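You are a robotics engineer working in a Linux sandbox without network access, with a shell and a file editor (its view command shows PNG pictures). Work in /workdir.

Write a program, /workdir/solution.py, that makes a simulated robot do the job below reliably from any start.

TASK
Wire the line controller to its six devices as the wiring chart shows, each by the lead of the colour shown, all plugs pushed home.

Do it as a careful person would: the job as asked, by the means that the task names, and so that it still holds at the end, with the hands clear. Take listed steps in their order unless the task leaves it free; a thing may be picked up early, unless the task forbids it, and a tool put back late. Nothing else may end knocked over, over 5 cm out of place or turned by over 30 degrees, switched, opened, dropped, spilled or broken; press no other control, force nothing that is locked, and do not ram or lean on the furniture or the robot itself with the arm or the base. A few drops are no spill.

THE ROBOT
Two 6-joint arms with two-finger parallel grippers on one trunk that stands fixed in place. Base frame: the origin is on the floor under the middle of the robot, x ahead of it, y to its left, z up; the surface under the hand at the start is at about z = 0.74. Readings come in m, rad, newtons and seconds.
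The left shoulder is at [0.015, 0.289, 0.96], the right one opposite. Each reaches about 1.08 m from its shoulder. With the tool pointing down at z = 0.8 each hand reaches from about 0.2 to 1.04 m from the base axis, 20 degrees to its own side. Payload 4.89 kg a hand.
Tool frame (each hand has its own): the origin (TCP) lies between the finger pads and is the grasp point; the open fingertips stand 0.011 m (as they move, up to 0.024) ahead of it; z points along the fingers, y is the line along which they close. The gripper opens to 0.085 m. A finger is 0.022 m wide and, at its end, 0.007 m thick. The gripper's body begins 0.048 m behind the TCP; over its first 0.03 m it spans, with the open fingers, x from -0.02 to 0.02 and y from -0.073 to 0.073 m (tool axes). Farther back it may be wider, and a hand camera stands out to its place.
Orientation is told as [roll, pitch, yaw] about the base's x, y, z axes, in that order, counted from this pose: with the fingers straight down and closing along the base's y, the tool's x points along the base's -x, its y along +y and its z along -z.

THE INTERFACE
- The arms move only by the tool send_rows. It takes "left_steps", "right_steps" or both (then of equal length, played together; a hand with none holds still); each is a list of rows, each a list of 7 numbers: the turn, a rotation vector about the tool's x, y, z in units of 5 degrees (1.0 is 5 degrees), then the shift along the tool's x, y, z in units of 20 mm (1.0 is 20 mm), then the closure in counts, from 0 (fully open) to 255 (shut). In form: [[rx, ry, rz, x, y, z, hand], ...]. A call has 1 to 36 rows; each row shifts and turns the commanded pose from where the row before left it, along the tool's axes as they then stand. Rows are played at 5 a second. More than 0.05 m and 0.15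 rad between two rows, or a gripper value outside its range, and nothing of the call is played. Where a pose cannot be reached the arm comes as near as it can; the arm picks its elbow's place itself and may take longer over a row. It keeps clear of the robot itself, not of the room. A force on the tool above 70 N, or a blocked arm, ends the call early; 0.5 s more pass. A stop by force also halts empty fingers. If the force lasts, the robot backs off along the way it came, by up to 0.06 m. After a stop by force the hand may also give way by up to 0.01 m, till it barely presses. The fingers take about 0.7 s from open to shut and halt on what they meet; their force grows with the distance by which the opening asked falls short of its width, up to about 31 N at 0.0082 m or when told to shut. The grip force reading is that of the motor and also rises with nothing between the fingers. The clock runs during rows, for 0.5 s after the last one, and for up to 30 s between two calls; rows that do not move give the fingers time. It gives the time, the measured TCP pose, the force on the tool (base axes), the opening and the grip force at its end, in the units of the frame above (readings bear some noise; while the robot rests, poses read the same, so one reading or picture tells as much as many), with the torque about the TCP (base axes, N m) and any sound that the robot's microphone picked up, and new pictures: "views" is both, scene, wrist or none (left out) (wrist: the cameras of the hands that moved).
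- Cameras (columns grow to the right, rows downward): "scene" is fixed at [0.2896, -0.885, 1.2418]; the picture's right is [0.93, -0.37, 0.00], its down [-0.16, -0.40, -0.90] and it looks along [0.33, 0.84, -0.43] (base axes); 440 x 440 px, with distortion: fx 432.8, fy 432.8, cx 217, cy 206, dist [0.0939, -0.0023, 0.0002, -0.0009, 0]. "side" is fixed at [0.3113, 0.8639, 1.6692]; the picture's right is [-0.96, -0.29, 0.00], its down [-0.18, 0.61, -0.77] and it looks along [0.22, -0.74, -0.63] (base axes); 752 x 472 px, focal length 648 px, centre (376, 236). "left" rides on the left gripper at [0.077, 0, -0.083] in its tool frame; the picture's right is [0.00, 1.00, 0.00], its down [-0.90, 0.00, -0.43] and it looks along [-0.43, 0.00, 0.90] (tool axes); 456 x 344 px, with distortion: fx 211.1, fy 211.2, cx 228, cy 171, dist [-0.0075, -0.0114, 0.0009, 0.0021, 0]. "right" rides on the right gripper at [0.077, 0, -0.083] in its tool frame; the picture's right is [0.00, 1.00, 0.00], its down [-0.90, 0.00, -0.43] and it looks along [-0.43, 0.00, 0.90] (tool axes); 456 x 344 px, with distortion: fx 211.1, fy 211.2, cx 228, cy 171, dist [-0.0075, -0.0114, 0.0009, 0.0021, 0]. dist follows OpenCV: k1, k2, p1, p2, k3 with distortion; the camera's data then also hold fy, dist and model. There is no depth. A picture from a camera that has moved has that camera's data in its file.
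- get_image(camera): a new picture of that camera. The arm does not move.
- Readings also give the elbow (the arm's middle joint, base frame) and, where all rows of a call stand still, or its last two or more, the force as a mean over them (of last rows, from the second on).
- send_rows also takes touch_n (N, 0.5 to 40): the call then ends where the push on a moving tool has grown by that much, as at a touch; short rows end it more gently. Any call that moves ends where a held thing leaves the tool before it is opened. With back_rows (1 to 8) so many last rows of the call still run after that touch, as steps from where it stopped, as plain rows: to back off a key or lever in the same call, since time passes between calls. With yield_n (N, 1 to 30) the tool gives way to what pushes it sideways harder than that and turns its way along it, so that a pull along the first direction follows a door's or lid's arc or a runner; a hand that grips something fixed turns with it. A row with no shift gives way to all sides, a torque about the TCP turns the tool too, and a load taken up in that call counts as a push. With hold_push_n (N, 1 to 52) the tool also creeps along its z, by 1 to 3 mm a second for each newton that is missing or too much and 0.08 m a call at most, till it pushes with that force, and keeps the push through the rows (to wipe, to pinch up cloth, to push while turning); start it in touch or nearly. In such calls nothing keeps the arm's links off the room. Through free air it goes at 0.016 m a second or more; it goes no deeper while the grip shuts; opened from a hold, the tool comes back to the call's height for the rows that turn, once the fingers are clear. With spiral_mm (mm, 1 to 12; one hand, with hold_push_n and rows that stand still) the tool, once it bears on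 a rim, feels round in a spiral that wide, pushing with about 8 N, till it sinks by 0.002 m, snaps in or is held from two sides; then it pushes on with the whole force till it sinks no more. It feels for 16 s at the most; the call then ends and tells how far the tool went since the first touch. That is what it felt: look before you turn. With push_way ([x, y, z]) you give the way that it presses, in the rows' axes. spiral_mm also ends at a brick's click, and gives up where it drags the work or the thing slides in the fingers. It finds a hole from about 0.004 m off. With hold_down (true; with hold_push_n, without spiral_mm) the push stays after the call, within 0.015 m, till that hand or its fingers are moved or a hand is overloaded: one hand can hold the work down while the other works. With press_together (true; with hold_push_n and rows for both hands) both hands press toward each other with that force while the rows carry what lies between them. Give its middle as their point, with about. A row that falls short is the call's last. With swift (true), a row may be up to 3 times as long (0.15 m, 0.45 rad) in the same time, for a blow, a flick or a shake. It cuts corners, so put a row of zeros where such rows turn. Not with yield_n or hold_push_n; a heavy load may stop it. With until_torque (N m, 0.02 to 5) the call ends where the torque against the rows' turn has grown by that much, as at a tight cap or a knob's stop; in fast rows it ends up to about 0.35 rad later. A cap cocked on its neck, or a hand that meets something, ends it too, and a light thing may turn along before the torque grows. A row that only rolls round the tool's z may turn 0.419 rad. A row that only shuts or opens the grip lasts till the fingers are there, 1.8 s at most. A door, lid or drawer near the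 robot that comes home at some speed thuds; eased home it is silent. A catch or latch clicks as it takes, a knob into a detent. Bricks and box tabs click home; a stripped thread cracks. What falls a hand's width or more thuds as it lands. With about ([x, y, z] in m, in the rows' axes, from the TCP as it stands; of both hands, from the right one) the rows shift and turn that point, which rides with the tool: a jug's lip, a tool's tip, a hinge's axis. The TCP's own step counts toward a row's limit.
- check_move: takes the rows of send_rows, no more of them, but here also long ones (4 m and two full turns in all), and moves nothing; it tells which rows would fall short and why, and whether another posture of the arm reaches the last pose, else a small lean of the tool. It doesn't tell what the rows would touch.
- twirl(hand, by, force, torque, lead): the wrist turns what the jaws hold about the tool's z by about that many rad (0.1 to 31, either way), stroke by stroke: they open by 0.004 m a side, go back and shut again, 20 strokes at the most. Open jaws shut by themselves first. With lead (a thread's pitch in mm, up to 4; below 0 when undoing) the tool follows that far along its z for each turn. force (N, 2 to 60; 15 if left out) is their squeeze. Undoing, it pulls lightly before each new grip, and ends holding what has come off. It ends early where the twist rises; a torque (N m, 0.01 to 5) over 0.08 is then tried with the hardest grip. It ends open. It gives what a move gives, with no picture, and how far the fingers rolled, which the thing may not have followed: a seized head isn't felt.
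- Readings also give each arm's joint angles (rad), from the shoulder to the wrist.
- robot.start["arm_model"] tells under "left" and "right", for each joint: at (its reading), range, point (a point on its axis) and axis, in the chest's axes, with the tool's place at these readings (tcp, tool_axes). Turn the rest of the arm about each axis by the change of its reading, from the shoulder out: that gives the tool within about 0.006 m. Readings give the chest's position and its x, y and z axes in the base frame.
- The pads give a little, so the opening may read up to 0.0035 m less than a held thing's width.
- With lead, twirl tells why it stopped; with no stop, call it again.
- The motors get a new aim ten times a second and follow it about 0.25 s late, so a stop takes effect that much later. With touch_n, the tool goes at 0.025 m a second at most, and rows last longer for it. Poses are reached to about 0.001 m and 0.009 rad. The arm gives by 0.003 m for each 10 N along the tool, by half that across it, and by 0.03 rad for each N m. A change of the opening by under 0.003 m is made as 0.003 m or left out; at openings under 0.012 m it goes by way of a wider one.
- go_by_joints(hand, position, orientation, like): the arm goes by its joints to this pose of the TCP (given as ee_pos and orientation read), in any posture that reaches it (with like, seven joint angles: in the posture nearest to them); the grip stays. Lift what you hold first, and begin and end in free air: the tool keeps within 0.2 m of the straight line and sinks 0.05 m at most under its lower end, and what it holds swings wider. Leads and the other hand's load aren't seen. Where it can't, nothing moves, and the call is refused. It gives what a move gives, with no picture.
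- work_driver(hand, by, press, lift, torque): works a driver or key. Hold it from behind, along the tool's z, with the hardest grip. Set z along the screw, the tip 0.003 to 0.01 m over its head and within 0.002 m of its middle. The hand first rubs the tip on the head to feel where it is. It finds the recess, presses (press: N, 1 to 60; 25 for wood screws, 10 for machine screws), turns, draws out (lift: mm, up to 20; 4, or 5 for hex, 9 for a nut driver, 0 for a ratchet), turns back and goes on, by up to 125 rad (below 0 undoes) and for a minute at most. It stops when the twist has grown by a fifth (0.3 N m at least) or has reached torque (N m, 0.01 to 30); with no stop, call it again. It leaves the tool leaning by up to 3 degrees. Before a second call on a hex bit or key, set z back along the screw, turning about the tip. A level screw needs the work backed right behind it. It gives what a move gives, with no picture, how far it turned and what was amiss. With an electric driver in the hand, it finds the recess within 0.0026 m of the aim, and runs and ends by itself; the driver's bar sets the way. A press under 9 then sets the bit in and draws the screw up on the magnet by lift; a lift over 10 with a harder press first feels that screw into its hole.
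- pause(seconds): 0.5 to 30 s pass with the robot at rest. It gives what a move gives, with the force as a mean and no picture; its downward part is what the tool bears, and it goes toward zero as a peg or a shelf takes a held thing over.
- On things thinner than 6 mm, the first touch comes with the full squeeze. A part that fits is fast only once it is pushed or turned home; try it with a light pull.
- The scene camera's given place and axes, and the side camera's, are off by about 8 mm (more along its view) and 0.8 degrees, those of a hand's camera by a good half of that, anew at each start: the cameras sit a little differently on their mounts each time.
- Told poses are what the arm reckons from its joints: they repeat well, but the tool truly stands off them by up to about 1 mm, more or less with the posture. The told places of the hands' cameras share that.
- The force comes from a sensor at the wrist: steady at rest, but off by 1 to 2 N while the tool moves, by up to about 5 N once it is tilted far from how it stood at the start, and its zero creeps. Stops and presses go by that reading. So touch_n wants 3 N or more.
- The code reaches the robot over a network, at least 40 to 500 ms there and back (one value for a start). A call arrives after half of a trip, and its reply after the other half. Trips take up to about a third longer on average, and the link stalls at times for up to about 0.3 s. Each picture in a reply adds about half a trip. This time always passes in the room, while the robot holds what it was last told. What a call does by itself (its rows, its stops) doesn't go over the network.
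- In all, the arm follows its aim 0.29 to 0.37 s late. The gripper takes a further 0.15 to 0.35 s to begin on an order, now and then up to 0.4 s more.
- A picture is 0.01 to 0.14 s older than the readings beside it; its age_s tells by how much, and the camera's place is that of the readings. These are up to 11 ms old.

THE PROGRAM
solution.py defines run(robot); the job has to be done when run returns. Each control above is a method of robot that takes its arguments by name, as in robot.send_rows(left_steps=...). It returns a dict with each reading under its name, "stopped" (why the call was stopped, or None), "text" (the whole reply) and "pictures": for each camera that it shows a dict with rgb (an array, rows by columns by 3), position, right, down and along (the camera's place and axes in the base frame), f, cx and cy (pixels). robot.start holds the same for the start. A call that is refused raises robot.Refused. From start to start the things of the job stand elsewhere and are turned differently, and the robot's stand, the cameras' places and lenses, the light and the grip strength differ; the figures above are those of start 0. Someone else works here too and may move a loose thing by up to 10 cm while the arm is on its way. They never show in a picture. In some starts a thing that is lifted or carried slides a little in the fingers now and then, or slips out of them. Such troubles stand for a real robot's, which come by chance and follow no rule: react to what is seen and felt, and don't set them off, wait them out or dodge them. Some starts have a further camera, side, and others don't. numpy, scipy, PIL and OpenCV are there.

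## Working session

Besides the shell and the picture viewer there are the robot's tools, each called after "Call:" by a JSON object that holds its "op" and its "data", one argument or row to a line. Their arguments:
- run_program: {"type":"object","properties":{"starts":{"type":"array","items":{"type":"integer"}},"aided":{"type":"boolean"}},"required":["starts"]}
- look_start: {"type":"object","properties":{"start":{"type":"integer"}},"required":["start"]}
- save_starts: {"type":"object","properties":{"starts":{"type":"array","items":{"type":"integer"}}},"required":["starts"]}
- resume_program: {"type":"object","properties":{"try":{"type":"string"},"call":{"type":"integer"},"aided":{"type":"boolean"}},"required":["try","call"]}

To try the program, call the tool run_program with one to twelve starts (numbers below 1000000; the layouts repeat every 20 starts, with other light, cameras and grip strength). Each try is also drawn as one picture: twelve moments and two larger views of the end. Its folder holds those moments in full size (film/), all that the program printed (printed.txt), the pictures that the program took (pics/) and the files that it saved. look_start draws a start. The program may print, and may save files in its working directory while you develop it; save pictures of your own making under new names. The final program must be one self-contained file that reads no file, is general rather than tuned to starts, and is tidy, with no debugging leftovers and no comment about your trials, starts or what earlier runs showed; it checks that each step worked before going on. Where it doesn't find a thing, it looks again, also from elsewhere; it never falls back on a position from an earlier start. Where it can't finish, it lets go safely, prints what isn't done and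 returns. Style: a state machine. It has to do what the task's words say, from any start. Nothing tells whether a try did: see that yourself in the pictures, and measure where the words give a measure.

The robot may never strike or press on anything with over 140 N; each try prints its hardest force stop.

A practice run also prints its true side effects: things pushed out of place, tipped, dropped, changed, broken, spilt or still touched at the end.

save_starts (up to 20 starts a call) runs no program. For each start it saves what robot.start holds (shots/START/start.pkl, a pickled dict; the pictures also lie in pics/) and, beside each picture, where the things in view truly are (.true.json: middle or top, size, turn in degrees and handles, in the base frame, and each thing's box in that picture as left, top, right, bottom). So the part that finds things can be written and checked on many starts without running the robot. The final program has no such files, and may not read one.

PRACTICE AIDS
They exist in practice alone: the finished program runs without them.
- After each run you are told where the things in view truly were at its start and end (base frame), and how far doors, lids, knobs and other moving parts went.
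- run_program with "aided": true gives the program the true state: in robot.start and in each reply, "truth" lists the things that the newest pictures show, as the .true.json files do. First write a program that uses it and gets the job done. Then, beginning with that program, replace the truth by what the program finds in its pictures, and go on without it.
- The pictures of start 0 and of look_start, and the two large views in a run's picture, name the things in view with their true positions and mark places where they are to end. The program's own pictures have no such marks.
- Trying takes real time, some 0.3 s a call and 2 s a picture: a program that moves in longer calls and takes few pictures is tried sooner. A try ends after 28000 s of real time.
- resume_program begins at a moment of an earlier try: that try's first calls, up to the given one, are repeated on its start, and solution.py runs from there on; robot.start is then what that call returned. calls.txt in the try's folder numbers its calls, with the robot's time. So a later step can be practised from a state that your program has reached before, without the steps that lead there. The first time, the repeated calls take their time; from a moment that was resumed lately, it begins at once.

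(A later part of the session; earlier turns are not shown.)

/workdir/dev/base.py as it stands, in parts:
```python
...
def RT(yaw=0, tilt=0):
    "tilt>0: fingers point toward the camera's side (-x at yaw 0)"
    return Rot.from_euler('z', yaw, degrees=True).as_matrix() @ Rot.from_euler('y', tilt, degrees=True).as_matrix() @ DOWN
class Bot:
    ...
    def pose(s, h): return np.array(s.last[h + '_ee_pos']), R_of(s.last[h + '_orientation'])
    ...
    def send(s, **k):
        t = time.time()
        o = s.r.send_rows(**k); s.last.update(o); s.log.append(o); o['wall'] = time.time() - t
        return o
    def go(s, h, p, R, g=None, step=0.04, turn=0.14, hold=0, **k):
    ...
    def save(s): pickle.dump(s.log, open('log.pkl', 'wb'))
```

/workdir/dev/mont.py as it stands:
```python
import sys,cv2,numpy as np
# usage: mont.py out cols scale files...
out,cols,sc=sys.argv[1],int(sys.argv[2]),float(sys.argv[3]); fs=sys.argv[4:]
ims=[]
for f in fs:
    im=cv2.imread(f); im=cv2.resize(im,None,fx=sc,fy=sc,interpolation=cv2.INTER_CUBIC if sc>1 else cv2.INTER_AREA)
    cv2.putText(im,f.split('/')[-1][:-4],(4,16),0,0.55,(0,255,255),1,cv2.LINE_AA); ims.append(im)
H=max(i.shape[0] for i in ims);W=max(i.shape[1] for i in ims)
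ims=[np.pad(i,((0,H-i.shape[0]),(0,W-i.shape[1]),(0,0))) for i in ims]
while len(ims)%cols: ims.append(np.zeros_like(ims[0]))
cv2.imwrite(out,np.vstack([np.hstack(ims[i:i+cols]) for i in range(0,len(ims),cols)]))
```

View /workdir/tmp/m.png

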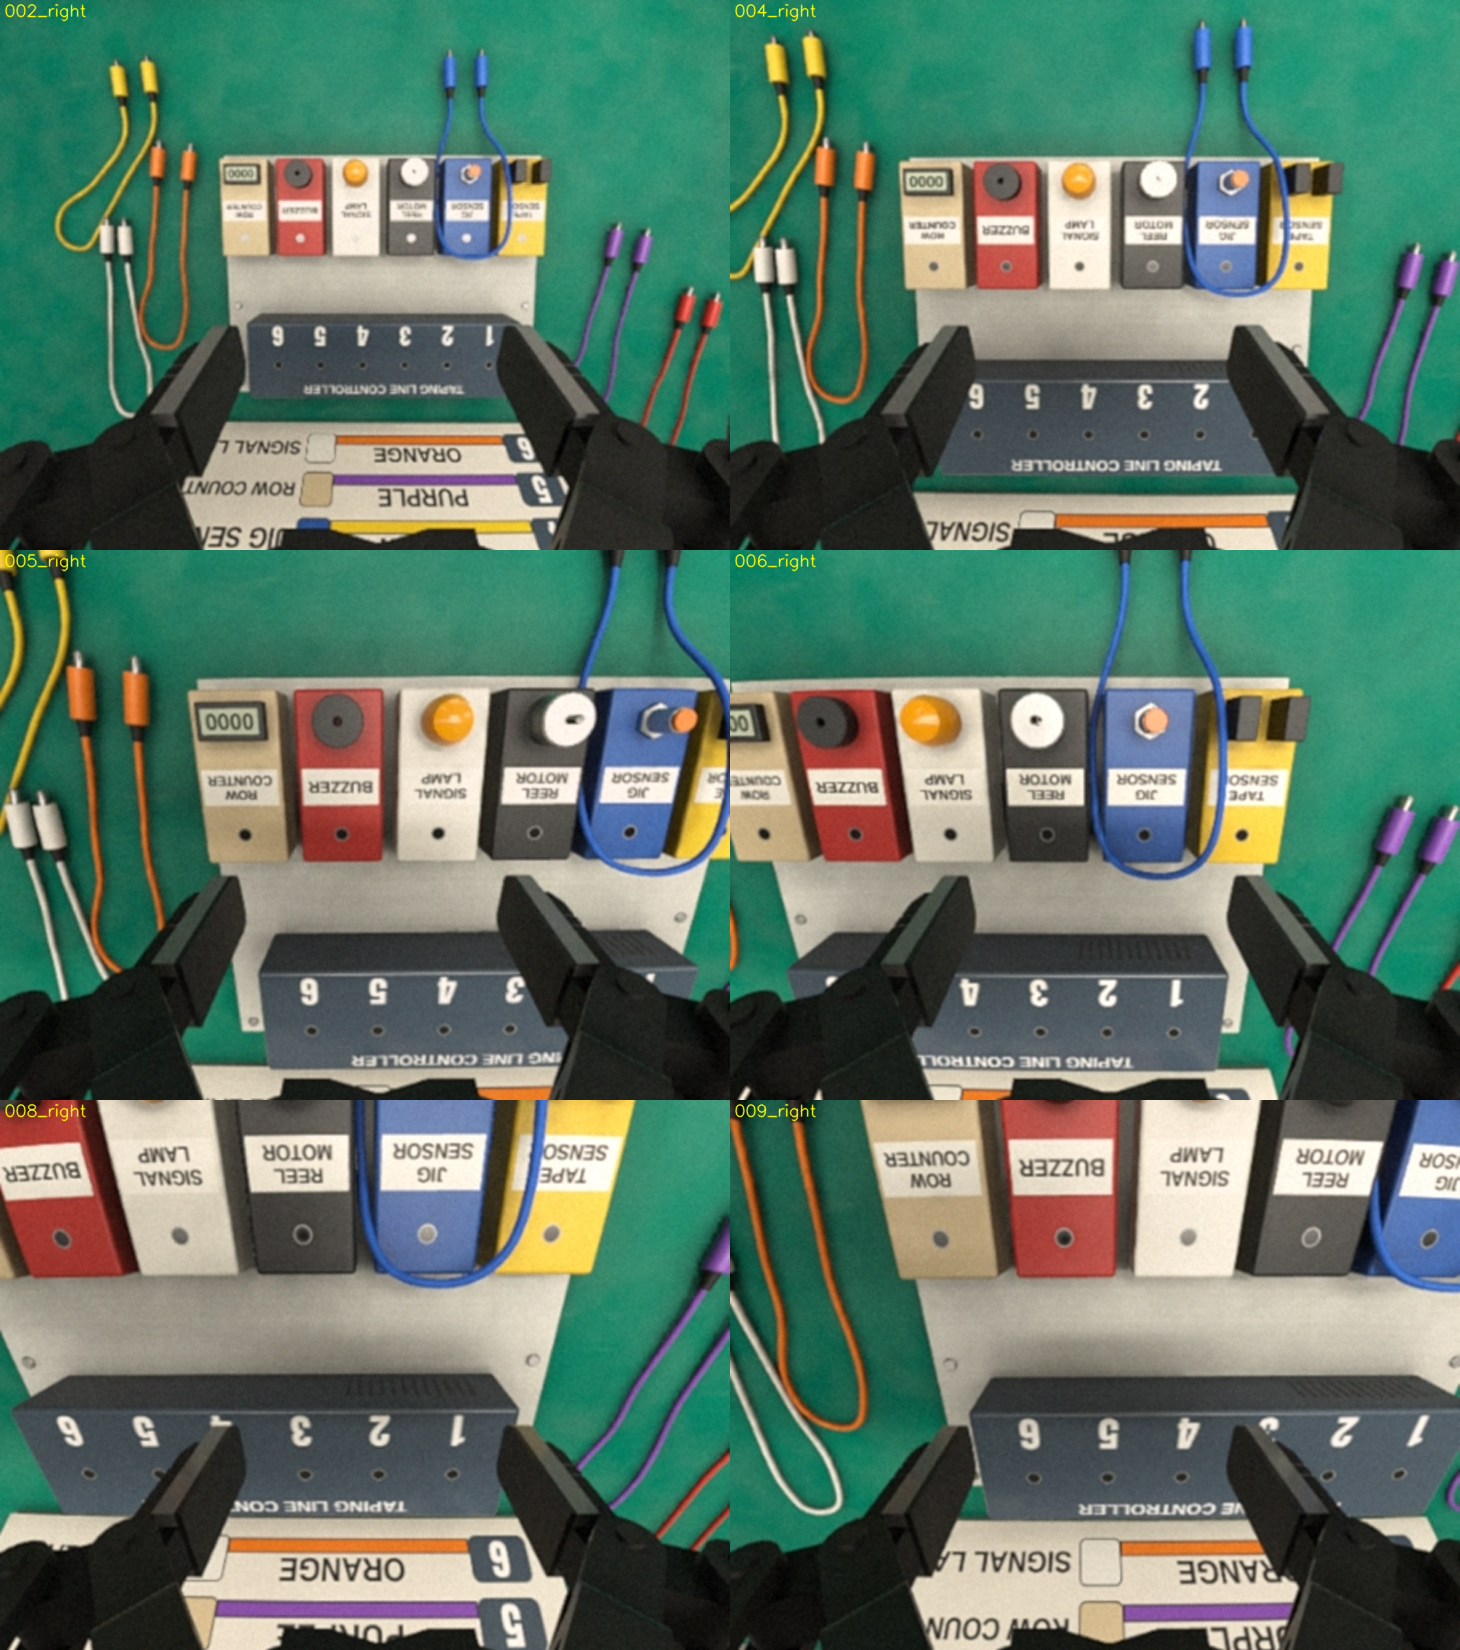

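View /workdir/tmp/m2.png

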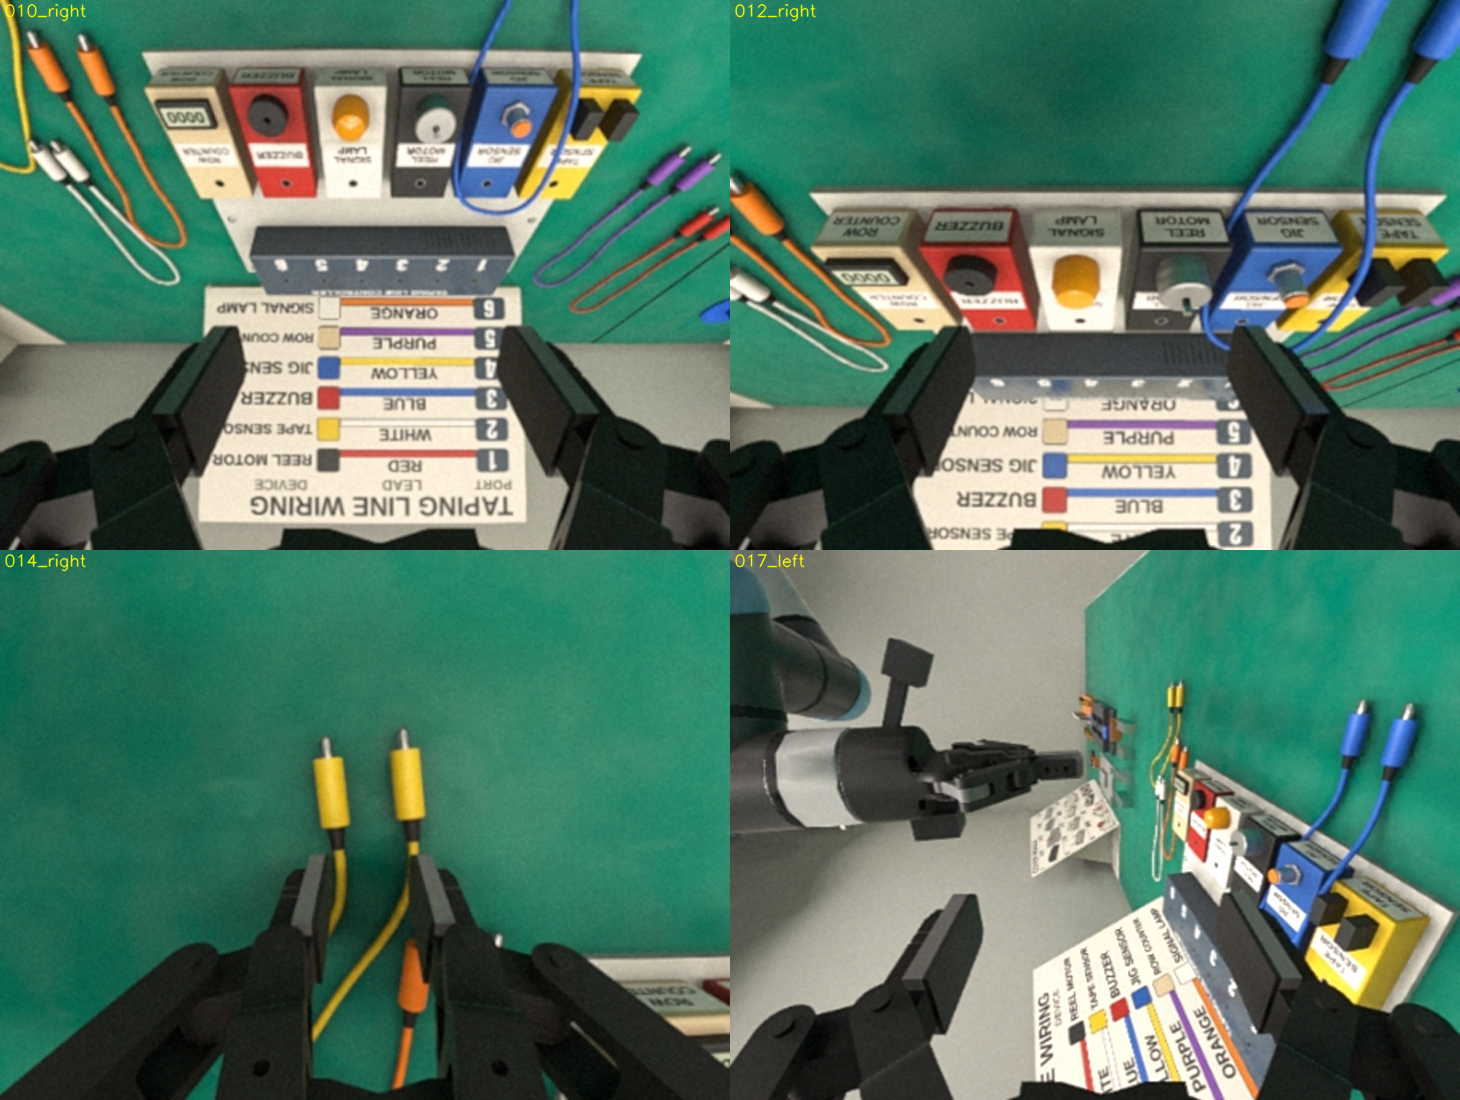

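```bash
cd /workdir; cat > dev/cam.py <<'E'
import json,numpy as np,cv2
from scipy.spatial.transform import Rotation as Rot
class Cam:
    def __init__(s,d):
        s.p=np.array(d['position'],float); M=np.array([d['right'],d['down'],d['along']],float).T
        u,_,vt=np.linalg.svd(M); s.R=u@vt
        s.K=np.array([[d['f'],0,d['cx']],[0,d.get('fy',d['f']),d['cy']],[0,0,1.]]); s.d=np.array(d.get('dist',[0]*5),float)
    def moved(s,x):
        import copy; c=copy.copy(s); c.p=s.p+s.R@x[:3]; c.R=s.R@Rot.from_rotvec(x[3:6]).as_matrix(); return c
    def proj(s,P):
        P=np.atleast_2d(P); q=(P-s.p)@s.R; x,y=q[:,0]/q[:,2],q[:,1]/q[:,2]; k1,k2,p1,p2,k3=s.d; r=x*x+y*y; g=1+r*(k1+r*(k2+r*k3))
        return np.c_[(x*g+2*p1*x*y+p2*(r+2*x*x))*s.K[0,0]+s.K[0,2],(y*g+p1*(r+2*y*y)+2*p2*x*y)*s.K[1,1]+s.K[1,2]]
    def ray(s,uv):
        n=cv2.undistortPoints(np.array(uv,float).reshape(-1,1,2),s.K,s.d).reshape(-1,2); return np.c_[n,np.ones(len(n))]@s.R.T
    def onz(s,uv,z):
        r=s.ray(uv); return s.p+r*((z-s.p[2])/r[:,2])[:,None]
def load(path):
    c=Cam(json.load(open(path+'.json'))); c.rgb=cv2.imread(path+'.png')[:,:,::-1].copy(); return c
E
cat > dev/tri.py <<'E'
import sys; sys.path.insert(0,'dev')
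from cam import *
from scipy.optimize import least_squares
D='runs/002_start0/pics/'
off={'002':(0,0),'004':(730,0),'005':(0,550),'006':(730,550),'008':(0,1100),'009':(730,1100),'010':(0,0),'012':(730,0)}
O={
'002':dict(d6=(246,237),d5=(300,238),d4=(355,238),d3=(411,238),d2=(467,238),d1=(521,238),p6=(278,365),p5=(320,365),p4=(362,365),p3=(405,365),p2=(447,365),p1=(489,365),s6=(238,305),s1=(525,305),bf6=(220,156),bf1=(545,156),cf6=(249,323),cf1=(518,323),cb6=(250,398),lamp=(355,172),motor=(414,171),jig=(474,172),buz=(298,174)),
'004':dict(d6=(933,266),d5=(1006,266),d4=(1079,266),d3=(1152,266),d2=(1226,266),d1=(1298,266),p6=(977,434),p5=(1032,434),p4=(1088,434),p3=(1144,434),p2=(1200,434),s1=(1296,348),bf6=(909,158),bf1=(1316,158),cb6=(941,474),lamp=(1078,180),motor=(1158,179),jig=(1241,180),buz=(1001,181)),
'005':dict(d6=(245,834),d5=(341,834),d4=(438,833),d3=(534,832),d2=(629,831),p6=(311,1030),p5=(377,1030),p4=(444,1029),p3=(510,1028),s1=(681,917),sb6=(253,1022),bf6=(198,680),bb6=(243,1032),cf6=(260,973),cb6=(271,1069),cf1=(696,968),lamp=(450,720),motor=(575,718),jig=(683,719),buz=(338,720),rb=(383,860),ra=(297,860),rf=(294,690),rg=(383,690),cl6=(276,935)),
'006':dict(d6=(764,833),d5=(855,833),d4=(950,834),d3=(1047,834),d2=(1144,834),d1=(1241,834),p4=(974,1030),p3=(1040,1031),p2=(1107,1031),p1=(1173,1032),s6=(800,919),sb1=(1228,1023),bf1=(1287,678),bb1=(1239,1033),cf6=(789,969),cf1=(1227,975),cb1=(1215,1071),lamp=(921,720),motor=(1036,720),jig=(1154,721),buz=(821,722),rb=(899,860),ra=(815,860),rf=(791,691),rg=(877,691),cl1=(1206,936),t1=(1297,718),t2=(1249,718)),
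'008':dict(d5=(62,1238),d4=(180,1236),d3=(302,1234),d2=(427,1233),d1=(551,1233),p6=(89,1473),p3=(305,1474),p2=(378,1474),p1=(452,1474),s6=(29,1363),s1=(533,1360),cf6=(14,1408),cf1=(517,1411),rb=(123,1275),ra=(24,1276),cl6=(66,1377),cl1=(490,1376)),
'009':dict(d6=(940,1238),d5=(1064,1237),d4=(1188,1236),d3=(1311,1237),d2=(1430,1238),p6=(1033,1477),p5=(1107,1477),p4=(1181,1476),p2=(1327,1475),p1=(1399,1473),s6=(950,1364),s1=(1455,1362),cf6=(971,1414),rb=(1115,1276),ra=(1016,1276),cl6=(994,1379)),
'010':dict(d6=(220,183),d5=(286,183),d4=(353,183),d3=(420,183),d2=(486,183),d1=(552,183),bf6=(143,51),bf1=(641,54),s6=(232,219),s1=(532,219),cf6=(251,256),cf1=(514,256),lamp=(351,124),motor=(436,126),jig=(521,128),buz=(267,119),t1=(617,129),t2=(584,128)),
'012':dict(d6=(920,320),d5=(1000,320),d4=(1080,320),d3=(1160,320),d2=(1240,320),bf6=(810,192),bf1=(1446,194),lamp=(1076,295),motor=(1184,298),jig=(1296,301),buz=(968,279),rf=(921,243),rg=(1012,243)),
}
C={k:load(D+k+'_right') for k in O}
cnt={}
for k in O:
    for n in O[k]: cnt[n]=cnt.get(n,0)+1
N=sorted(n for n in cnt if cnt[n]>1)
obs=[(k,N.index(n),(np.array(uv)-off[k]+.5)/1.6-.5) for k in O for n,uv in O[k].items() if n in N]
X0=np.array([C[next(k for k in O if n in O[k])].onz([next(o[2] for o in obs if o[1]==i)],0.77)[0] for i,n in enumerate(N)])
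def res(x):
    P=x[6:].reshape(-1,3); c={k:C[k].moved(x[:6]) for k in C}
    return np.r_[np.concatenate([c[k].proj(P[i])[0]-uv for k,i,uv in obs]),x[:3]/0.004*.5,x[3:6]/0.008*.5]
r=least_squares(res,np.r_[np.zeros(6),X0.ravel()],loss='soft_l1',f_scale=.7,x_scale=1e-3)
print(r.x[:3]*1000,np.degrees(r.x[3:6]),np.median(abs(r.fun)))
P=dict(zip(N,r.x[6:].reshape(-1,3)))
o=np.mean([P[f'd{i}'] for i in range(1,7)],0); v=P['d1']-P['d6']; a=np.arctan2(-v[0],v[1]); R=Rot.from_euler('z',a).as_matrix(); print(o,np.degrees(a))
for n in N: print(n,cnt[n],np.round((R.T@(P[n]-o)+[0,0,o[2]])*1000,1))
E
python3 dev/tri.py
```

```text
[0.8527956  5.49241025 6.36339447] [-0.09318879  0.07817475  0.038777  ] 0.20255687163353286
[ 0.67844493 -0.13194217  0.77498497] 0.04832128485770119
bf1 5 [-83.8 161.9 745.6]
bf6 5 [ -83.5 -162.3  745.3]
buz 6 [-59.  -79.8 782.8]
cb6 3 [ 153.5 -128.6  786.7]
cf1 5 [ 81.2 128.7 786.4]
cf6 6 [  80.6 -128.2  786.2]
cl1 2 [ 82.5 129.5 745.5]
cl6 3 [  78.6 -126.6  751.9]
d1 5 [-1.000e-01  1.324e+02  7.746e+02]
d2 8 [-1.00e-01  7.95e+01  7.75e+02]
d3 8 [1.00e-01 2.64e+01 7.75e+02]
d4 8 [ 1.00e-01 -2.65e+01  7.75e+02]
d5 8 [ 1.00e-01 -7.95e+01  7.75e+02]
d6 7 [-1.000e-01 -1.323e+02  7.753e+02]
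jig 6 [-58.6  79.6 793.3]
lamp 6 [-58.8 -26.6 790.7]
motor 6 [-59.1  26.5 792.9]
p1 4 [119.9 100.1 788.8]
p2 5 [120.5  60.3 788.1]
p3 5 [119.9  20.2 788.8]
p4 5 [120.2 -20.  788.4]
p5 4 [120.2 -60.3 788.7]
p6 5 [ 120.3 -100.5  788.3]
ra 4 [  15.7 -104.   775.3]
rb 4 [ 16.3 -57.2 774.1]
rf 3 [ -74.3 -101.6  771.9]
rg 3 [-73.9 -57.2 771.3]
s1 6 [ 71.2 152.5 746.2]
s6 5 [  71.4 -152.4  746.4]
t1 2 [-60.  142.2 794.2]
t2 2 [-59.8 121.2 793.4]
```

```bash
cd /workdir; cat dev/base.py > solution.py; cat >> solution.py <<'E'
def look_at(pos, target):
    "hand pose whose camera sits at pos and looks at target, picture upright"
    a = np.array(target, float) - pos; a /= np.linalg.norm(a)
    r = np.cross(a, [0, 0, 1.0]); r /= np.linalg.norm(r); r = -r; d = np.cross(a, r)
    M = np.array([[0, 1, 0], [-0.903, 0, -0.43], [-0.43, 0, 0.903]]).T
    R = np.c_[r, d, a] @ M.T
    return np.array(pos) - R @ [0.077, 0, -0.083], R
def run(robot):
    b = Bot(robot)
    b.go('right', [0.45, -0.3, 0.79], RT(0, 0), g=200)
    b.go('right', [0.45, -0.3, 0.755], RT(0, 0), step=0.004, touch_n=4)
    b.go('right', [0.45, -0.3, 0.80], RT(0, 45))
    b.go('right', [0.45, -0.3, 0.755], RT(0, 45), step=0.004, touch_n=4)
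    b.go('right', [0.45, -0.3, 0.80], RT(0, 45))
    d = np.array([-np.cos(np.radians(6)), -np.sin(np.radians(6)), 0]); c = np.array([0.519, -0.37, 0.746])
    R = RT(6, 45); A = c - 0.004 * d; A[2] = 0.741
    p = A - R @ [-0.011, 0, 0.024]
    b.go('right', p + [0, 0, 0.04], R, g=175, hold=3, views='wrist')
    b.go('right', p, R, step=0.01, hold=2, views='wrist')
    b.go('right', p, R, g=255, hold=5, views='wrist')
    tip = R.T @ (c + 0.024 * d - p); print('tip in tool', tip)
    b.go('right', p + [0, 0, 0.1], R, views='both')
    b.go('right', [0.5, -0.3, 1.0], RT(0, -45), views='both')
    b.go('right', [0.5, -0.25, 1.2], RT(0, -45), views='both')
    b.go('left', [0.45, 0.15, 1.0], Rot.from_euler('x', -75, degrees=True).as_matrix() @ RT(), views='both')
    robot.get_image(camera='left'); robot.get_image(camera='side')
    b.go('right', [0.42, -0.16, 1.2], RT(0, -45), step=0.02, hold=5)
    robot.get_image(camera='left')
    b.go('right', [0.46, -0.16, 1.05], RT(0, -45), step=0.02)
    robot.get_image(camera='left')
    b.go('right', [0.58, -0.16, 0.9], RT(0, -45), step=0.02)
    robot.get_image(camera='left')
    S = np.array([0.67844, -0.13194 - 0.0265, 0.775]); R = RT(0, -45)
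    b.go('right', S - R @ tip + [0, 0, 0.03], R, step=0.02, hold=2, views='both')
    b.go('left', [0.6, 0.06, 0.92], Rot.from_euler('x', -70, degrees=True).as_matrix() @ RT(), views='both')
    b.go('right', S - R @ tip + [0, 0, 0.005], R, step=0.01, hold=2, views='both')
    robot.get_image(camera='left')
    b.save()
E
```

```text
(no output)
```

Call:
{"op": "run_program", "data": {
  "starts": [0]
}}

```text
start 0: the program ran to its end; ended at 55 s after 24 calls; force stops 0; side effects: wr yellow lead a is still touched; picture: runs/003_start0/film.png
truly, at the start (base frame, m): red lead middle [0.868, 0.185, 0.743]; red plug middle [0.759, 0.222, 0.746], turned -101.0 degrees; red plug middle [0.753, 0.191, 0.746], turned -101.0 degrees; white lead middle [0.793, -0.413, 0.743]; white plug middle [0.681, -0.404, 0.746], turned -89.0 degrees; white plug middle [0.68, -0.423, 0.746], turned -92.0 degrees; blue lead middle [0.623, -0.052, 0.767]; blue plug middle [0.515, -0.037, 0.746], turned -88.0 degrees; blue plug middle [0.516, -0.068, 0.746], turned -88.0 degrees; yellow lead middle [0.621, -0.422, 0.743]; yellow plug middle [0.519, -0.37, 0.746], turned -84.0 degrees; yellow plug middle [0.522, -0.402, 0.746], turned -84.0 degrees; purple lead middle [0.799, 0.102, 0.743]; purple plug middle [0.691, 0.139, 0.746], turned -101.0 degrees; purple plug middle [0.685, 0.107, 0.746], turned -101.0 degrees; orange lead middle [0.716, -0.364, 0.743]
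truly, at the end (base frame, m): red lead middle [0.868, 0.185, 0.743]; red plug middle [0.759, 0.222, 0.746], turned -101.0 degrees; red plug middle [0.753, 0.191, 0.746], turned -101.0 degrees; white lead middle [0.793, -0.413, 0.743]; white plug middle [0.681, -0.404, 0.746], turned -89.0 degrees; white plug middle [0.68, -0.423, 0.746], turned -92.0 degrees; blue lead middle [0.623, -0.052, 0.767]; blue plug middle [0.515, -0.037, 0.746], turned -88.0 degrees; blue plug middle [0.516, -0.068, 0.746], turned -88.0 degrees; yellow lead middle [0.632, -0.235, 0.792]; yellow plug middle [0.679, -0.158, 0.804], turned -87.0 degrees; yellow plug middle [0.512, -0.189, 0.746], turned -85.0 degrees; purple lead middle [0.799, 0.102, 0.743]; purple plug middle [0.691, 0.139, 0.746], turned -101.0 degrees; purple plug middle [0.685, 0.107, 0.746], turned -101.0 degrees; orange lead middle [0.716, -0.364, 0.743]
.7 wall=3.0 right at [ 0.4504 -0.2997  0.8001] err [0.4 0.3 0.1] rot [-0.08 -0.14  0.08] F [-1.6, 0.9, -0.7] gap 0.0182 gf 0.0 stop None
t=11.0 wall=2.6 right at [ 0.4497 -0.2994  0.7647] err [-0.3  0.6  9.7] rot [-0.08 -0.14  0.08] F [-1.9, 0.5, 0.9] gap 0.0182 gf 0.0 stop stopped in row 12 (right hand): the force on the tool changed by as much as was asked; the commanded pose now lies on the row's line, as far along as the tool got
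t=12.3 wall=2.0 right at [ 0.4492 -0.3004  0.8   ] err [-0.8 -0.4  0. ] rot [ 0.08 -0.02  0.03] F [-2.0, 0.8, -0.9] gap 0.0182 gf 0.0 stop None
t=14.6 wall=2.7 right at [ 0.5322 -0.3692  0.8054] err [ 0.1 -0.6 -0.3] rot [-0.18  0.19 -0.22] F [-2.1, 1.0, -0.4] gap 0.0262 gf 0.1 stop None
t=17.1 wall=2.2 right at [ 0.5325 -0.3685  0.7659] err [0.4 0.1 0.2] rot [0.27 0.12 0.19] F [-1.9, 1.0, -0.8] gap 0.0262 gf 0.0 stop None
t=19.6 wall=3.9 right at [ 0.5316 -0.3681  0.7659] err [-0.5  0.5  0.2] rot [ 0.12 -0.41 -0.29] F [-2.0, 0.9, -0.7] gap 0.0122 gf 30.5 stop None
tip in tool [1.23345238e-02 2.87512576e-17 4.02634560e-02]
t=21.5 wall=4.8 right at [ 0.5324 -0.3683  0.8656] err [ 0.3  0.3 -0.1] rot [-0.14  0.19  0.25] F [-1.8, 0.8, -1.3] gap 0.0122 gf 30.9 stop None
t=25.6 wall=8.2 right at [ 0.5    -0.3001  1.0001] err [ 0.  -0.1  0.1] rot [-0.12 -0.21  0.16] F [0.8, -2.7, -1.0] gap 0.0122 gf 30.8 stop None
t=28.3 wall=6.1 right at [ 0.5011 -0.2498  1.1998] err [ 1.1  0.2 -0.2] rot [ 0.    0.42 -0.4 ] F [0.8, -2.4, -1.4] gap 0.0122 gf 30.6 stop None
t=31.8 wall=8.9 left at [0.4508 0.1501 0.9998] err [ 0.8  0.1 -0.2] rot [ 0.11 -0.17  0.29] F [-1.4, 0.0, 0.9] gap 0.0851 gf 0.1 stop None
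t=37.3 wall=6.3 right at [ 0.4202 -0.1609  1.1995] err [ 0.2 -0.9 -0.5] rot [-0.16 -0.32  0.07] F [0.9, -3.3, -1.4] gap 0.0122 gf 31.0 stop None
t=41.0 wall=7.1 right at [ 0.4598 -0.1594  1.0504] err [-0.2  0.6  0.4] rot [0.49 0.08 0.08] F [0.7, -2.5, -0.8] gap 0.0122 gf 31.3 stop None
t=44.9 wall=6.5 right at [ 0.5796 -0.1605  0.9   ] err [-0.4 -0.5  0. ] rot [-0.28  0.19 -0.11] F [0.2, -2.8, -0.8] gap 0.0122 gf 31.3 stop None
t=48.1 wall=6.5 right at [ 0.6592 -0.1581  0.8423] err [0.5 0.3 0.1] rot [-0.08 -0.21 -0.2 ] F [0.7, -2.7, -1.2] gap 0.0122 gf 30.7 stop None
t=50.9 wall=6.8 left at [0.5993 0.0588 0.9196] err [-0.7 -1.2 -0.4] rot [-0.19  0.11 -0.11] F [-1.8, 0.0, 1.2] gap 0.0851 gf 0.0 stop None
t=53.3 wall=5.9 right at [ 0.6586 -0.1583  0.8175] err [-0.1  0.1  0.3] rot [-0.08 -0.21  0.32] F [0.6, -2.7, -0.5] gap 0.0122 gf 30.7 stop None
```

```bash
cd /workdir; head -3 runs/003_start0/printed.txt | cut -c1-200; ls runs/003_start0/pics/*.png | xargs -n1 basename | tr '\n' ' '; R=runs/003_start0/pics; python3 dev/mont.py tmp/m.png 3 1.1 $(ls $R/*right.png | sed -n 2,10p); python3 dev/mont.py tmp/m2.png 3 1.1 $(ls $R/*left.png | sed -n 2,10p) $(ls $R/*scene.png | sed -n '4p;7p')
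```

```text
t=2.7 wall=2.0 right at [ 0.449  -0.3001  0.7894] err [-1.  -0.1 -0.6] rot [0.   0.11 0.  ] F [-0.1, 0.1, 0.2] gap 0.0182 gf 0.1 stop None
t=5.4 wall=2.1 right at [ 0.4503 -0.3004  0.7641] err [ 0.3 -0.4  9.1] rot [0.   0.11 0.  ] F [0.1, 0.1, 1.0] gap 0.0182 gf 0.0 stop stopped in row 9 (right hand): the force on the tool changed by as 
t=7.7 wall=3.0 right at [ 0.4504 -0.2997  0.8001] err [0.4 0.3 0.1] rot [-0.08 -0.14  0.08] F [-1.6, 0.9, -0.7] gap 0.0182 gf 0.0 stop None
000_left.png 000_right.png 000_scene.png 000_side.png 008_right.png 009_right.png 011_right.png 012_right.png 012_scene.png 013_right.png 013_scene.png 014_right.png 014_scene.png 015_left.png 015_scene.png 016_left.png 017_side.png 020_left.png 022_left.png 025_left.png 026_right.png 026_scene.png 027_left.png 027_scene.png 028_right.png 028_scene.png 029_left.png 
```

View /workdir/tmp/m.png

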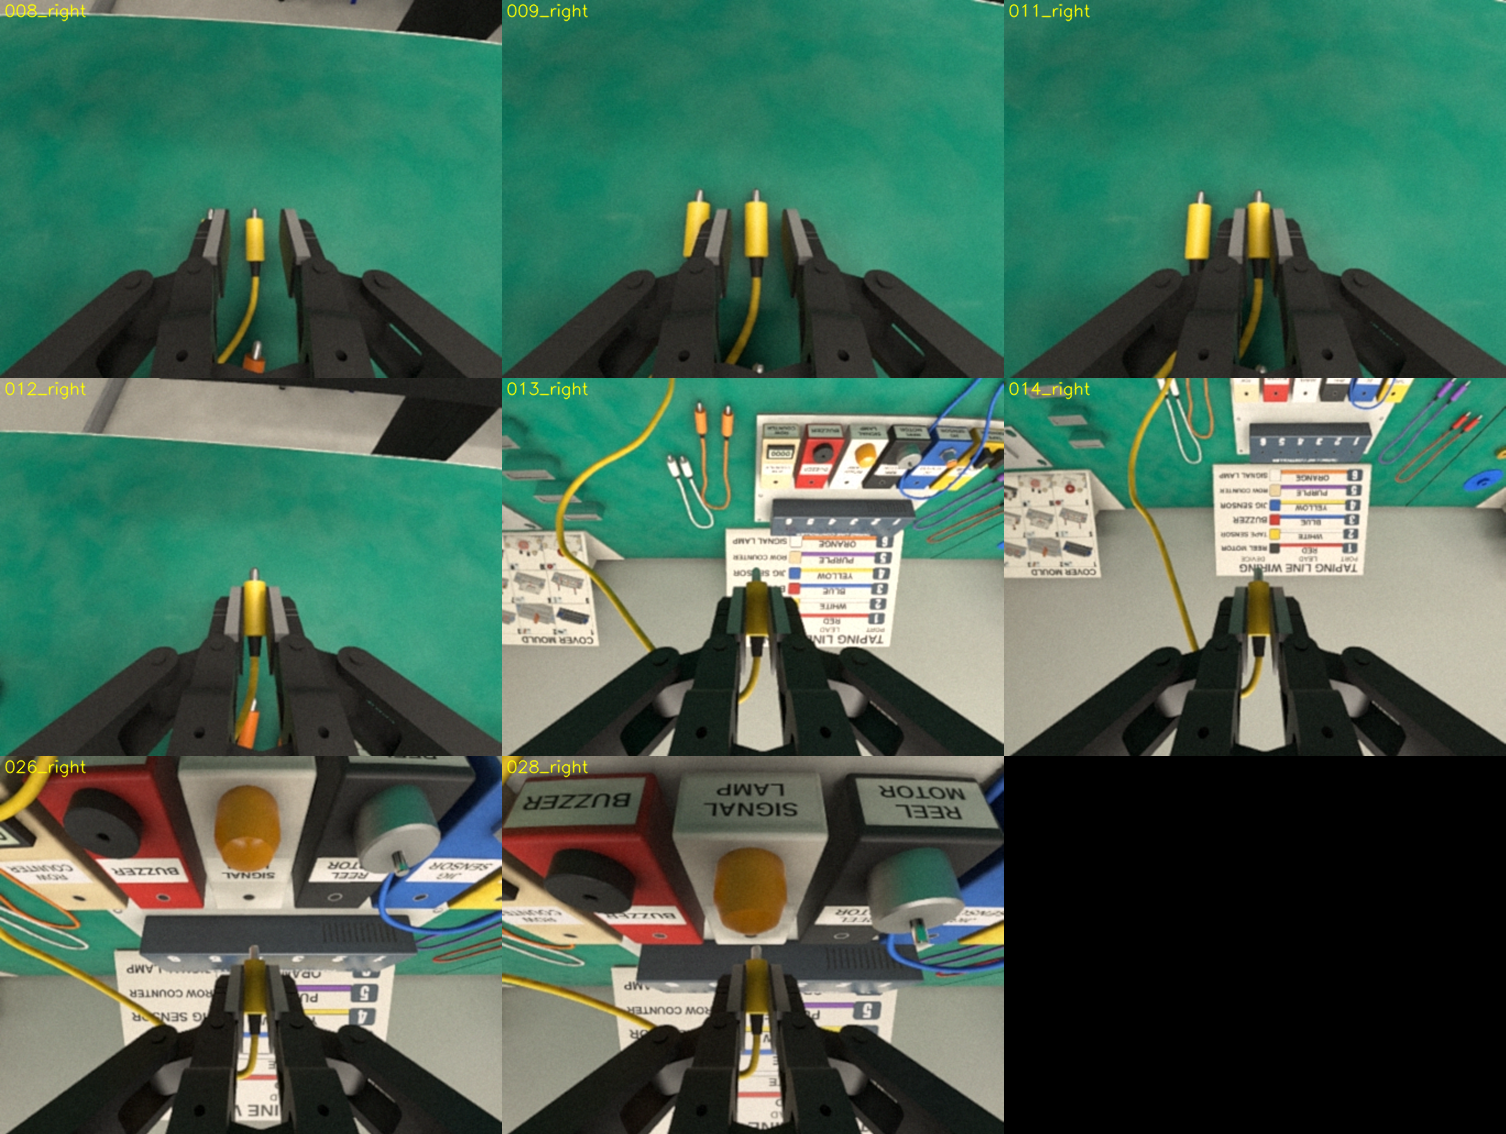

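View /workdir/tmp/m2.png

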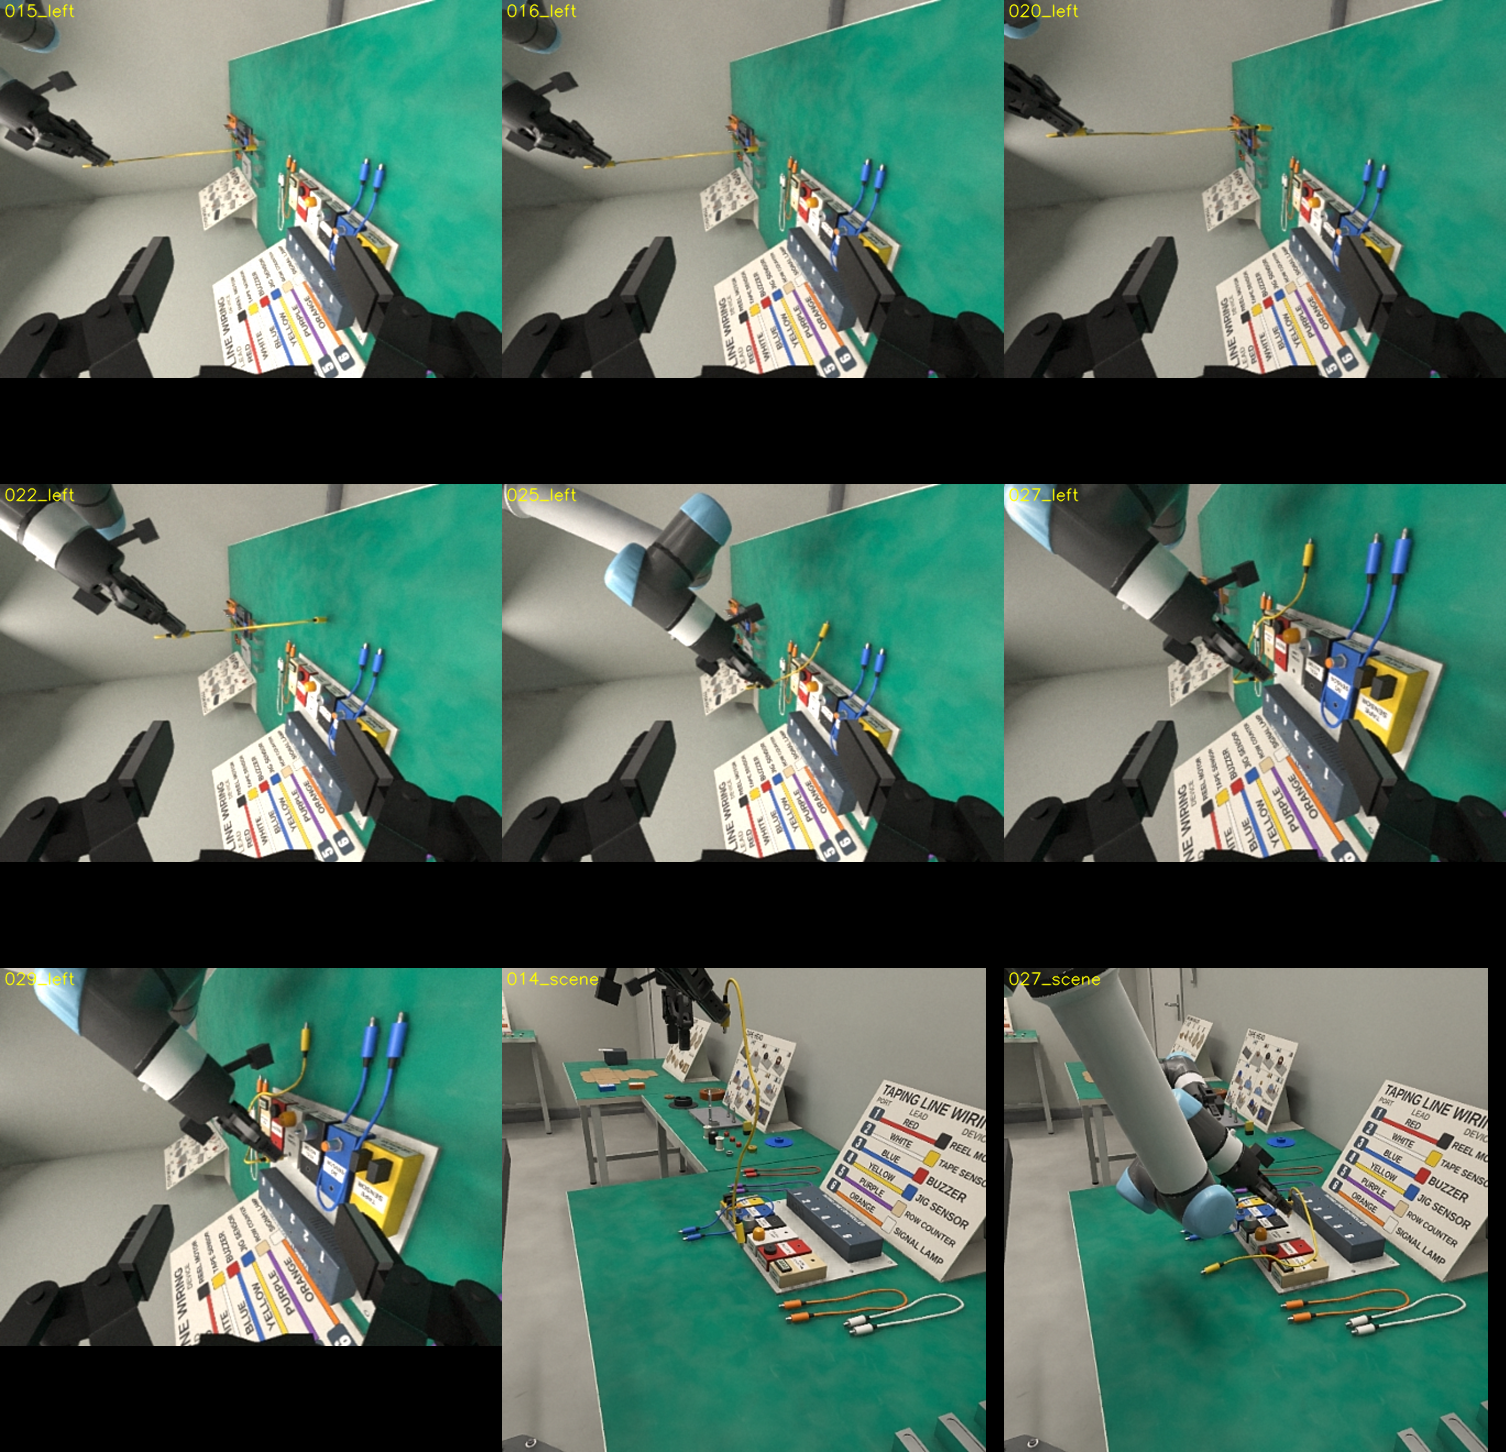

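```bash
cd /workdir; cat dev/base.py > solution.py; cat >> solution.py <<'E'
def creep(b, h, dz, n, **k):
    for i in range(n):
        p, R = b.pose(h); d = R.T @ [0, 0, dz] / 0.02
        o = b.send(**{h + '_steps': [[0, 0, 0, *d, b.grip[h]]] + [[0]*6 + [b.grip[h]]] * 2}, **k)
        print(o['clock'], round(o['wall'],1), o[h + '_ee_pos'], o[h + '_orientation'], o[h + '_wrist_force'], o[h + '_torque'], o['stopped'], [l for l in o['text'].split('\n') if 'sound' in l or 'hear' in l])
        if o[h + '_wrist_force'][2] > 35: break
def run(robot):
    b = Bot(robot); b.grip['right'] = 255
    creep(b, 'right', -0.004, 1)
    creep(b, 'right', -0.0015, 16)
    print(b.last['text'])
    robot.get_image(camera='left'); robot.get_image(camera='right')
    p, R = b.pose('right')
    o = b.send(right_steps=[[0]*6 + [175]] * 4, views='wrist'); b.grip['right'] = 175
    b.go('right', p - 0.06 * R[:, 2], R, views='both')
    robot.get_image(camera='left')
    b.go('left', [0.5, 0.3, 1.05], RT())
    b.go('right', [0.58, -0.16, 0.95], RT(0, 10), views='both')
    b.save()
E
```

```text
(no output)
```

Call:
{"op": "resume_program", "data": {
  "try": "003_start0",
  "call": 23,
  "aided": true
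}}

```text
start 0: the program ran to its end; ended at 96 s after 24 calls; force stops 0; side effects: none; picture: runs/004_start0/film.png
truly, at the start (base frame, m): red lead middle [0.868, 0.185, 0.743]; red plug middle [0.759, 0.222, 0.746], turned -101.0 degrees; red plug middle [0.753, 0.191, 0.746], turned -101.0 degrees; white lead middle [0.793, -0.413, 0.743]; white plug middle [0.681, -0.404, 0.746], turned -89.0 degrees; white plug middle [0.68, -0.423, 0.746], turned -92.0 degrees; blue lead middle [0.623, -0.052, 0.767]; blue plug middle [0.515, -0.037, 0.746], turned -88.0 degrees; blue plug middle [0.516, -0.068, 0.746], turned -88.0 degrees; yellow lead middle [0.621, -0.422, 0.743]; yellow plug middle [0.519, -0.37, 0.746], turned -84.0 degrees; yellow plug middle [0.522, -0.402, 0.746], turned -84.0 degrees; purple lead middle [0.799, 0.102, 0.743]; purple plug middle [0.691, 0.139, 0.746], turned -101.0 degrees; purple plug middle [0.685, 0.107, 0.746], turned -101.0 degrees; orange lead middle [0.716, -0.364, 0.743]
truly, at the end (base frame, m): red lead middle [0.868, 0.185, 0.743]; red plug middle [0.759, 0.222, 0.746], turned -101.0 degrees; red plug middle [0.753, 0.191, 0.746], turned -101.0 degrees; white lead middle [0.793, -0.413, 0.743]; white plug middle [0.681, -0.404, 0.746], turned -89.0 degrees; white plug middle [0.68, -0.423, 0.746], turned -92.0 degrees; blue lead middle [0.623, -0.052, 0.767]; blue plug middle [0.515, -0.037, 0.746], turned -88.0 degrees; blue plug middle [0.516, -0.068, 0.746], turned -88.0 degrees; yellow lead middle [0.639, -0.247, 0.765]; yellow plug middle [0.689, -0.165, 0.78], turned -107.0 degrees; yellow plug middle [0.512, -0.189, 0.746], turned -94.0 degrees; purple lead middle [0.799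, 0.102, 0.743]; purple plug middle [0.691, 0.139, 0.746], turned -101.0 degrees; purple plug middle [0.685, 0.107, 0.746], turned -101.0 degrees; orange lead middle [0.716, -0.364, 0.743]
8106] [0.003, -0.796, 0.002] [0.2, -3.2, 10.9] [0.23, -0.19, 0.2] None []
65.8 2.3 [0.6583, -0.1586, 0.8106] [0.005, -0.799, 0.002] [0.1, -3.4, 12.7] [0.24, -0.22, 0.23] None []
67.5 1.7 [0.6584, -0.1586, 0.8104] [0.005, -0.805, 0.0] [-0.1, -3.7, 16.4] [0.24, -0.31, 0.22] None []
69.2 2.0 [0.6586, -0.1585, 0.8102] [0.004, -0.806, 0.0] [0.5, -4.5, 18.0] [0.2, -0.28, 0.17] None []
70.9 2.1 [0.6586, -0.1587, 0.8095] [0.003, -0.81, -0.002] [1.1, -4.6, 19.0] [0.18, -0.39, 0.16] None []
72.6 2.1 [0.6592, -0.1587, 0.8077] [0.005, -0.81, -0.002] [2.1, -4.7, 18.8] [0.14, -0.4, 0.13] None []
74.3 2.1 [0.6588, -0.1585, 0.8061] [0.003, -0.81, -0.002] [1.1, -5.2, 19.1] [0.17, -0.41, 0.15] None []
75.9 2.6 [0.6591, -0.1584, 0.8041] [0.005, -0.81, -0.002] [1.9, -4.4, 19.2] [0.15, -0.37, 0.12] None []
77.6 1.8 [0.6591, -0.1585, 0.8033] [0.003, -0.81, -0.002] [1.5, -4.0, 19.4] [0.11, -0.4, 0.08] None []
79.2 2.0 [0.6593, -0.1583, 0.801] [0.005, -0.81, -0.002] [2.1, -4.1, 19.0] [0.22, -0.39, 0.16] None []
81.0 1.9 [0.6593, -0.1584, 0.8005] [0.005, -0.81, -0.002] [1.9, -4.4, 19.4] [0.19, -0.38, 0.16] None []
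82.7 3.2 [0.6588, -0.1583, 0.7987] [0.003, -0.808, -0.002] [1.4, -4.9, 18.9] [0.19, -0.33, 0.15] None []
clock: 82.7
left_ee_pos: [0.5986, 0.0594, 0.92]
left_orientation: [-1.225, 0.002, 0.0]
left_wrist_force: [-1.6, 0.1, 1.2]
left_mean force: [-1.6, -0.1, 1.14]
left_torque: [0.15, -0.08, 0.29]
left_finger_gap: 0.0851
left_grasp_force: 0.1
left_joint angles: [-0.002, 0.536, 0.0, 2.004, 2.531, 0.346, -0.007]
left_elbow: [0.2772, 0.4129, 1.326]
right_ee_pos: [0.6588, -0.1583, 0.7987]
right_orientation: [0.003, -0.808, -0.002]
right_wrist_force: [1.4, -4.9, 18.9]
right_mean force: [1.67, -5.26, 18.99]
right_torque: [0.19, -0.33, 0.15]
right_finger_gap: 0.0122
right_grasp_force: 30.5
right_joint angles: [0.279, 0.757, 0.0, 2.08, 3.629, 1.768, 0.195]
right_elbow: [0.339, -0.3331, 1.2691]
right joints allow a turn about the tool's z of: [2.793, -3.142]
chest position: [-0.0002, -0.0001, 0.96]
chest axes: [[1.0, 0.0, 0.0004], [0.0, 1.0, 0.0], [-0.0004, 0.0, 1.0]]
t=88.8 wall=2.7 right at [ 0.616  -0.1587  0.8314] err [ 0.6 -0.3 -8.8] rot [0.08 1.43 0.2 ] F [1.0, -2.8, -1.3] gap 0.0269 gf 0.0 stop None
t=93.0 wall=1.8 left at [0.5007 0.3002 1.0511] err [0.7 0.2 1.1] rot [ 0.11 -0.17  0.  ] F [-0.8, -0.3, 0.2] gap 0.0851 gf 0.0 stop None
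t=95.5 wall=2.7 right at [ 0.5798 -0.1602  0.9512] err [-0.2 -0.2  1.2] rot [-0.23 -0.2   0.15] F [-0.2, 0.3, -0.2] gap 0.0269 gf 0.0 stop None
```

```bash
cd /workdir; head -7 runs/004_start0/printed.txt | cut -c1-200; ls runs/004_start0/pics/*.png | xargs -n1 basename | tr '\n' ' '; R=runs/004_start0/pics; python3 dev/mont.py tmp/m.png 3 1.1 $(ls $R/*.png | tail -9)
```

```text
55.6 2.2 [0.6587, -0.1584, 0.8134] [-0.002, -0.789, 0.007] [0.6, -2.6, -0.5] [0.26, 0.03, 0.23] None []
57.2 1.9 [0.6586, -0.1583, 0.8115] [-0.002, -0.789, 0.007] [0.3, -2.7, -0.5] [0.26, 0.01, 0.24] None []
58.9 1.6 [0.6586, -0.1585, 0.8108] [-0.002, -0.791, 0.007] [0.9, -2.5, 0.8] [0.23, 0.0, 0.2] None []
60.7 2.1 [0.6586, -0.1586, 0.8108] [0.004, -0.791, 0.004] [0.8, -3.2, 4.1] [0.24, -0.13, 0.23] None []
62.3 1.5 [0.6584, -0.1586, 0.8107] [0.003, -0.794, 0.002] [0.4, -3.2, 8.7] [0.24, -0.14, 0.2] None []
64.0 1.5 [0.6584, -0.1586, 0.8106] [0.003, -0.796, 0.002] [0.2, -3.2, 10.9] [0.23, -0.19, 0.2] None []
65.8 2.3 [0.6583, -0.1586, 0.8106] [0.005, -0.799, 0.002] [0.1, -3.4, 12.7] [0.24, -0.22, 0.23] None []
032_right.png 032_scene.png 055_left.png 056_right.png 057_right.png 059_right.png 059_scene.png 060_left.png 062_right.png 062_scene.png 
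```

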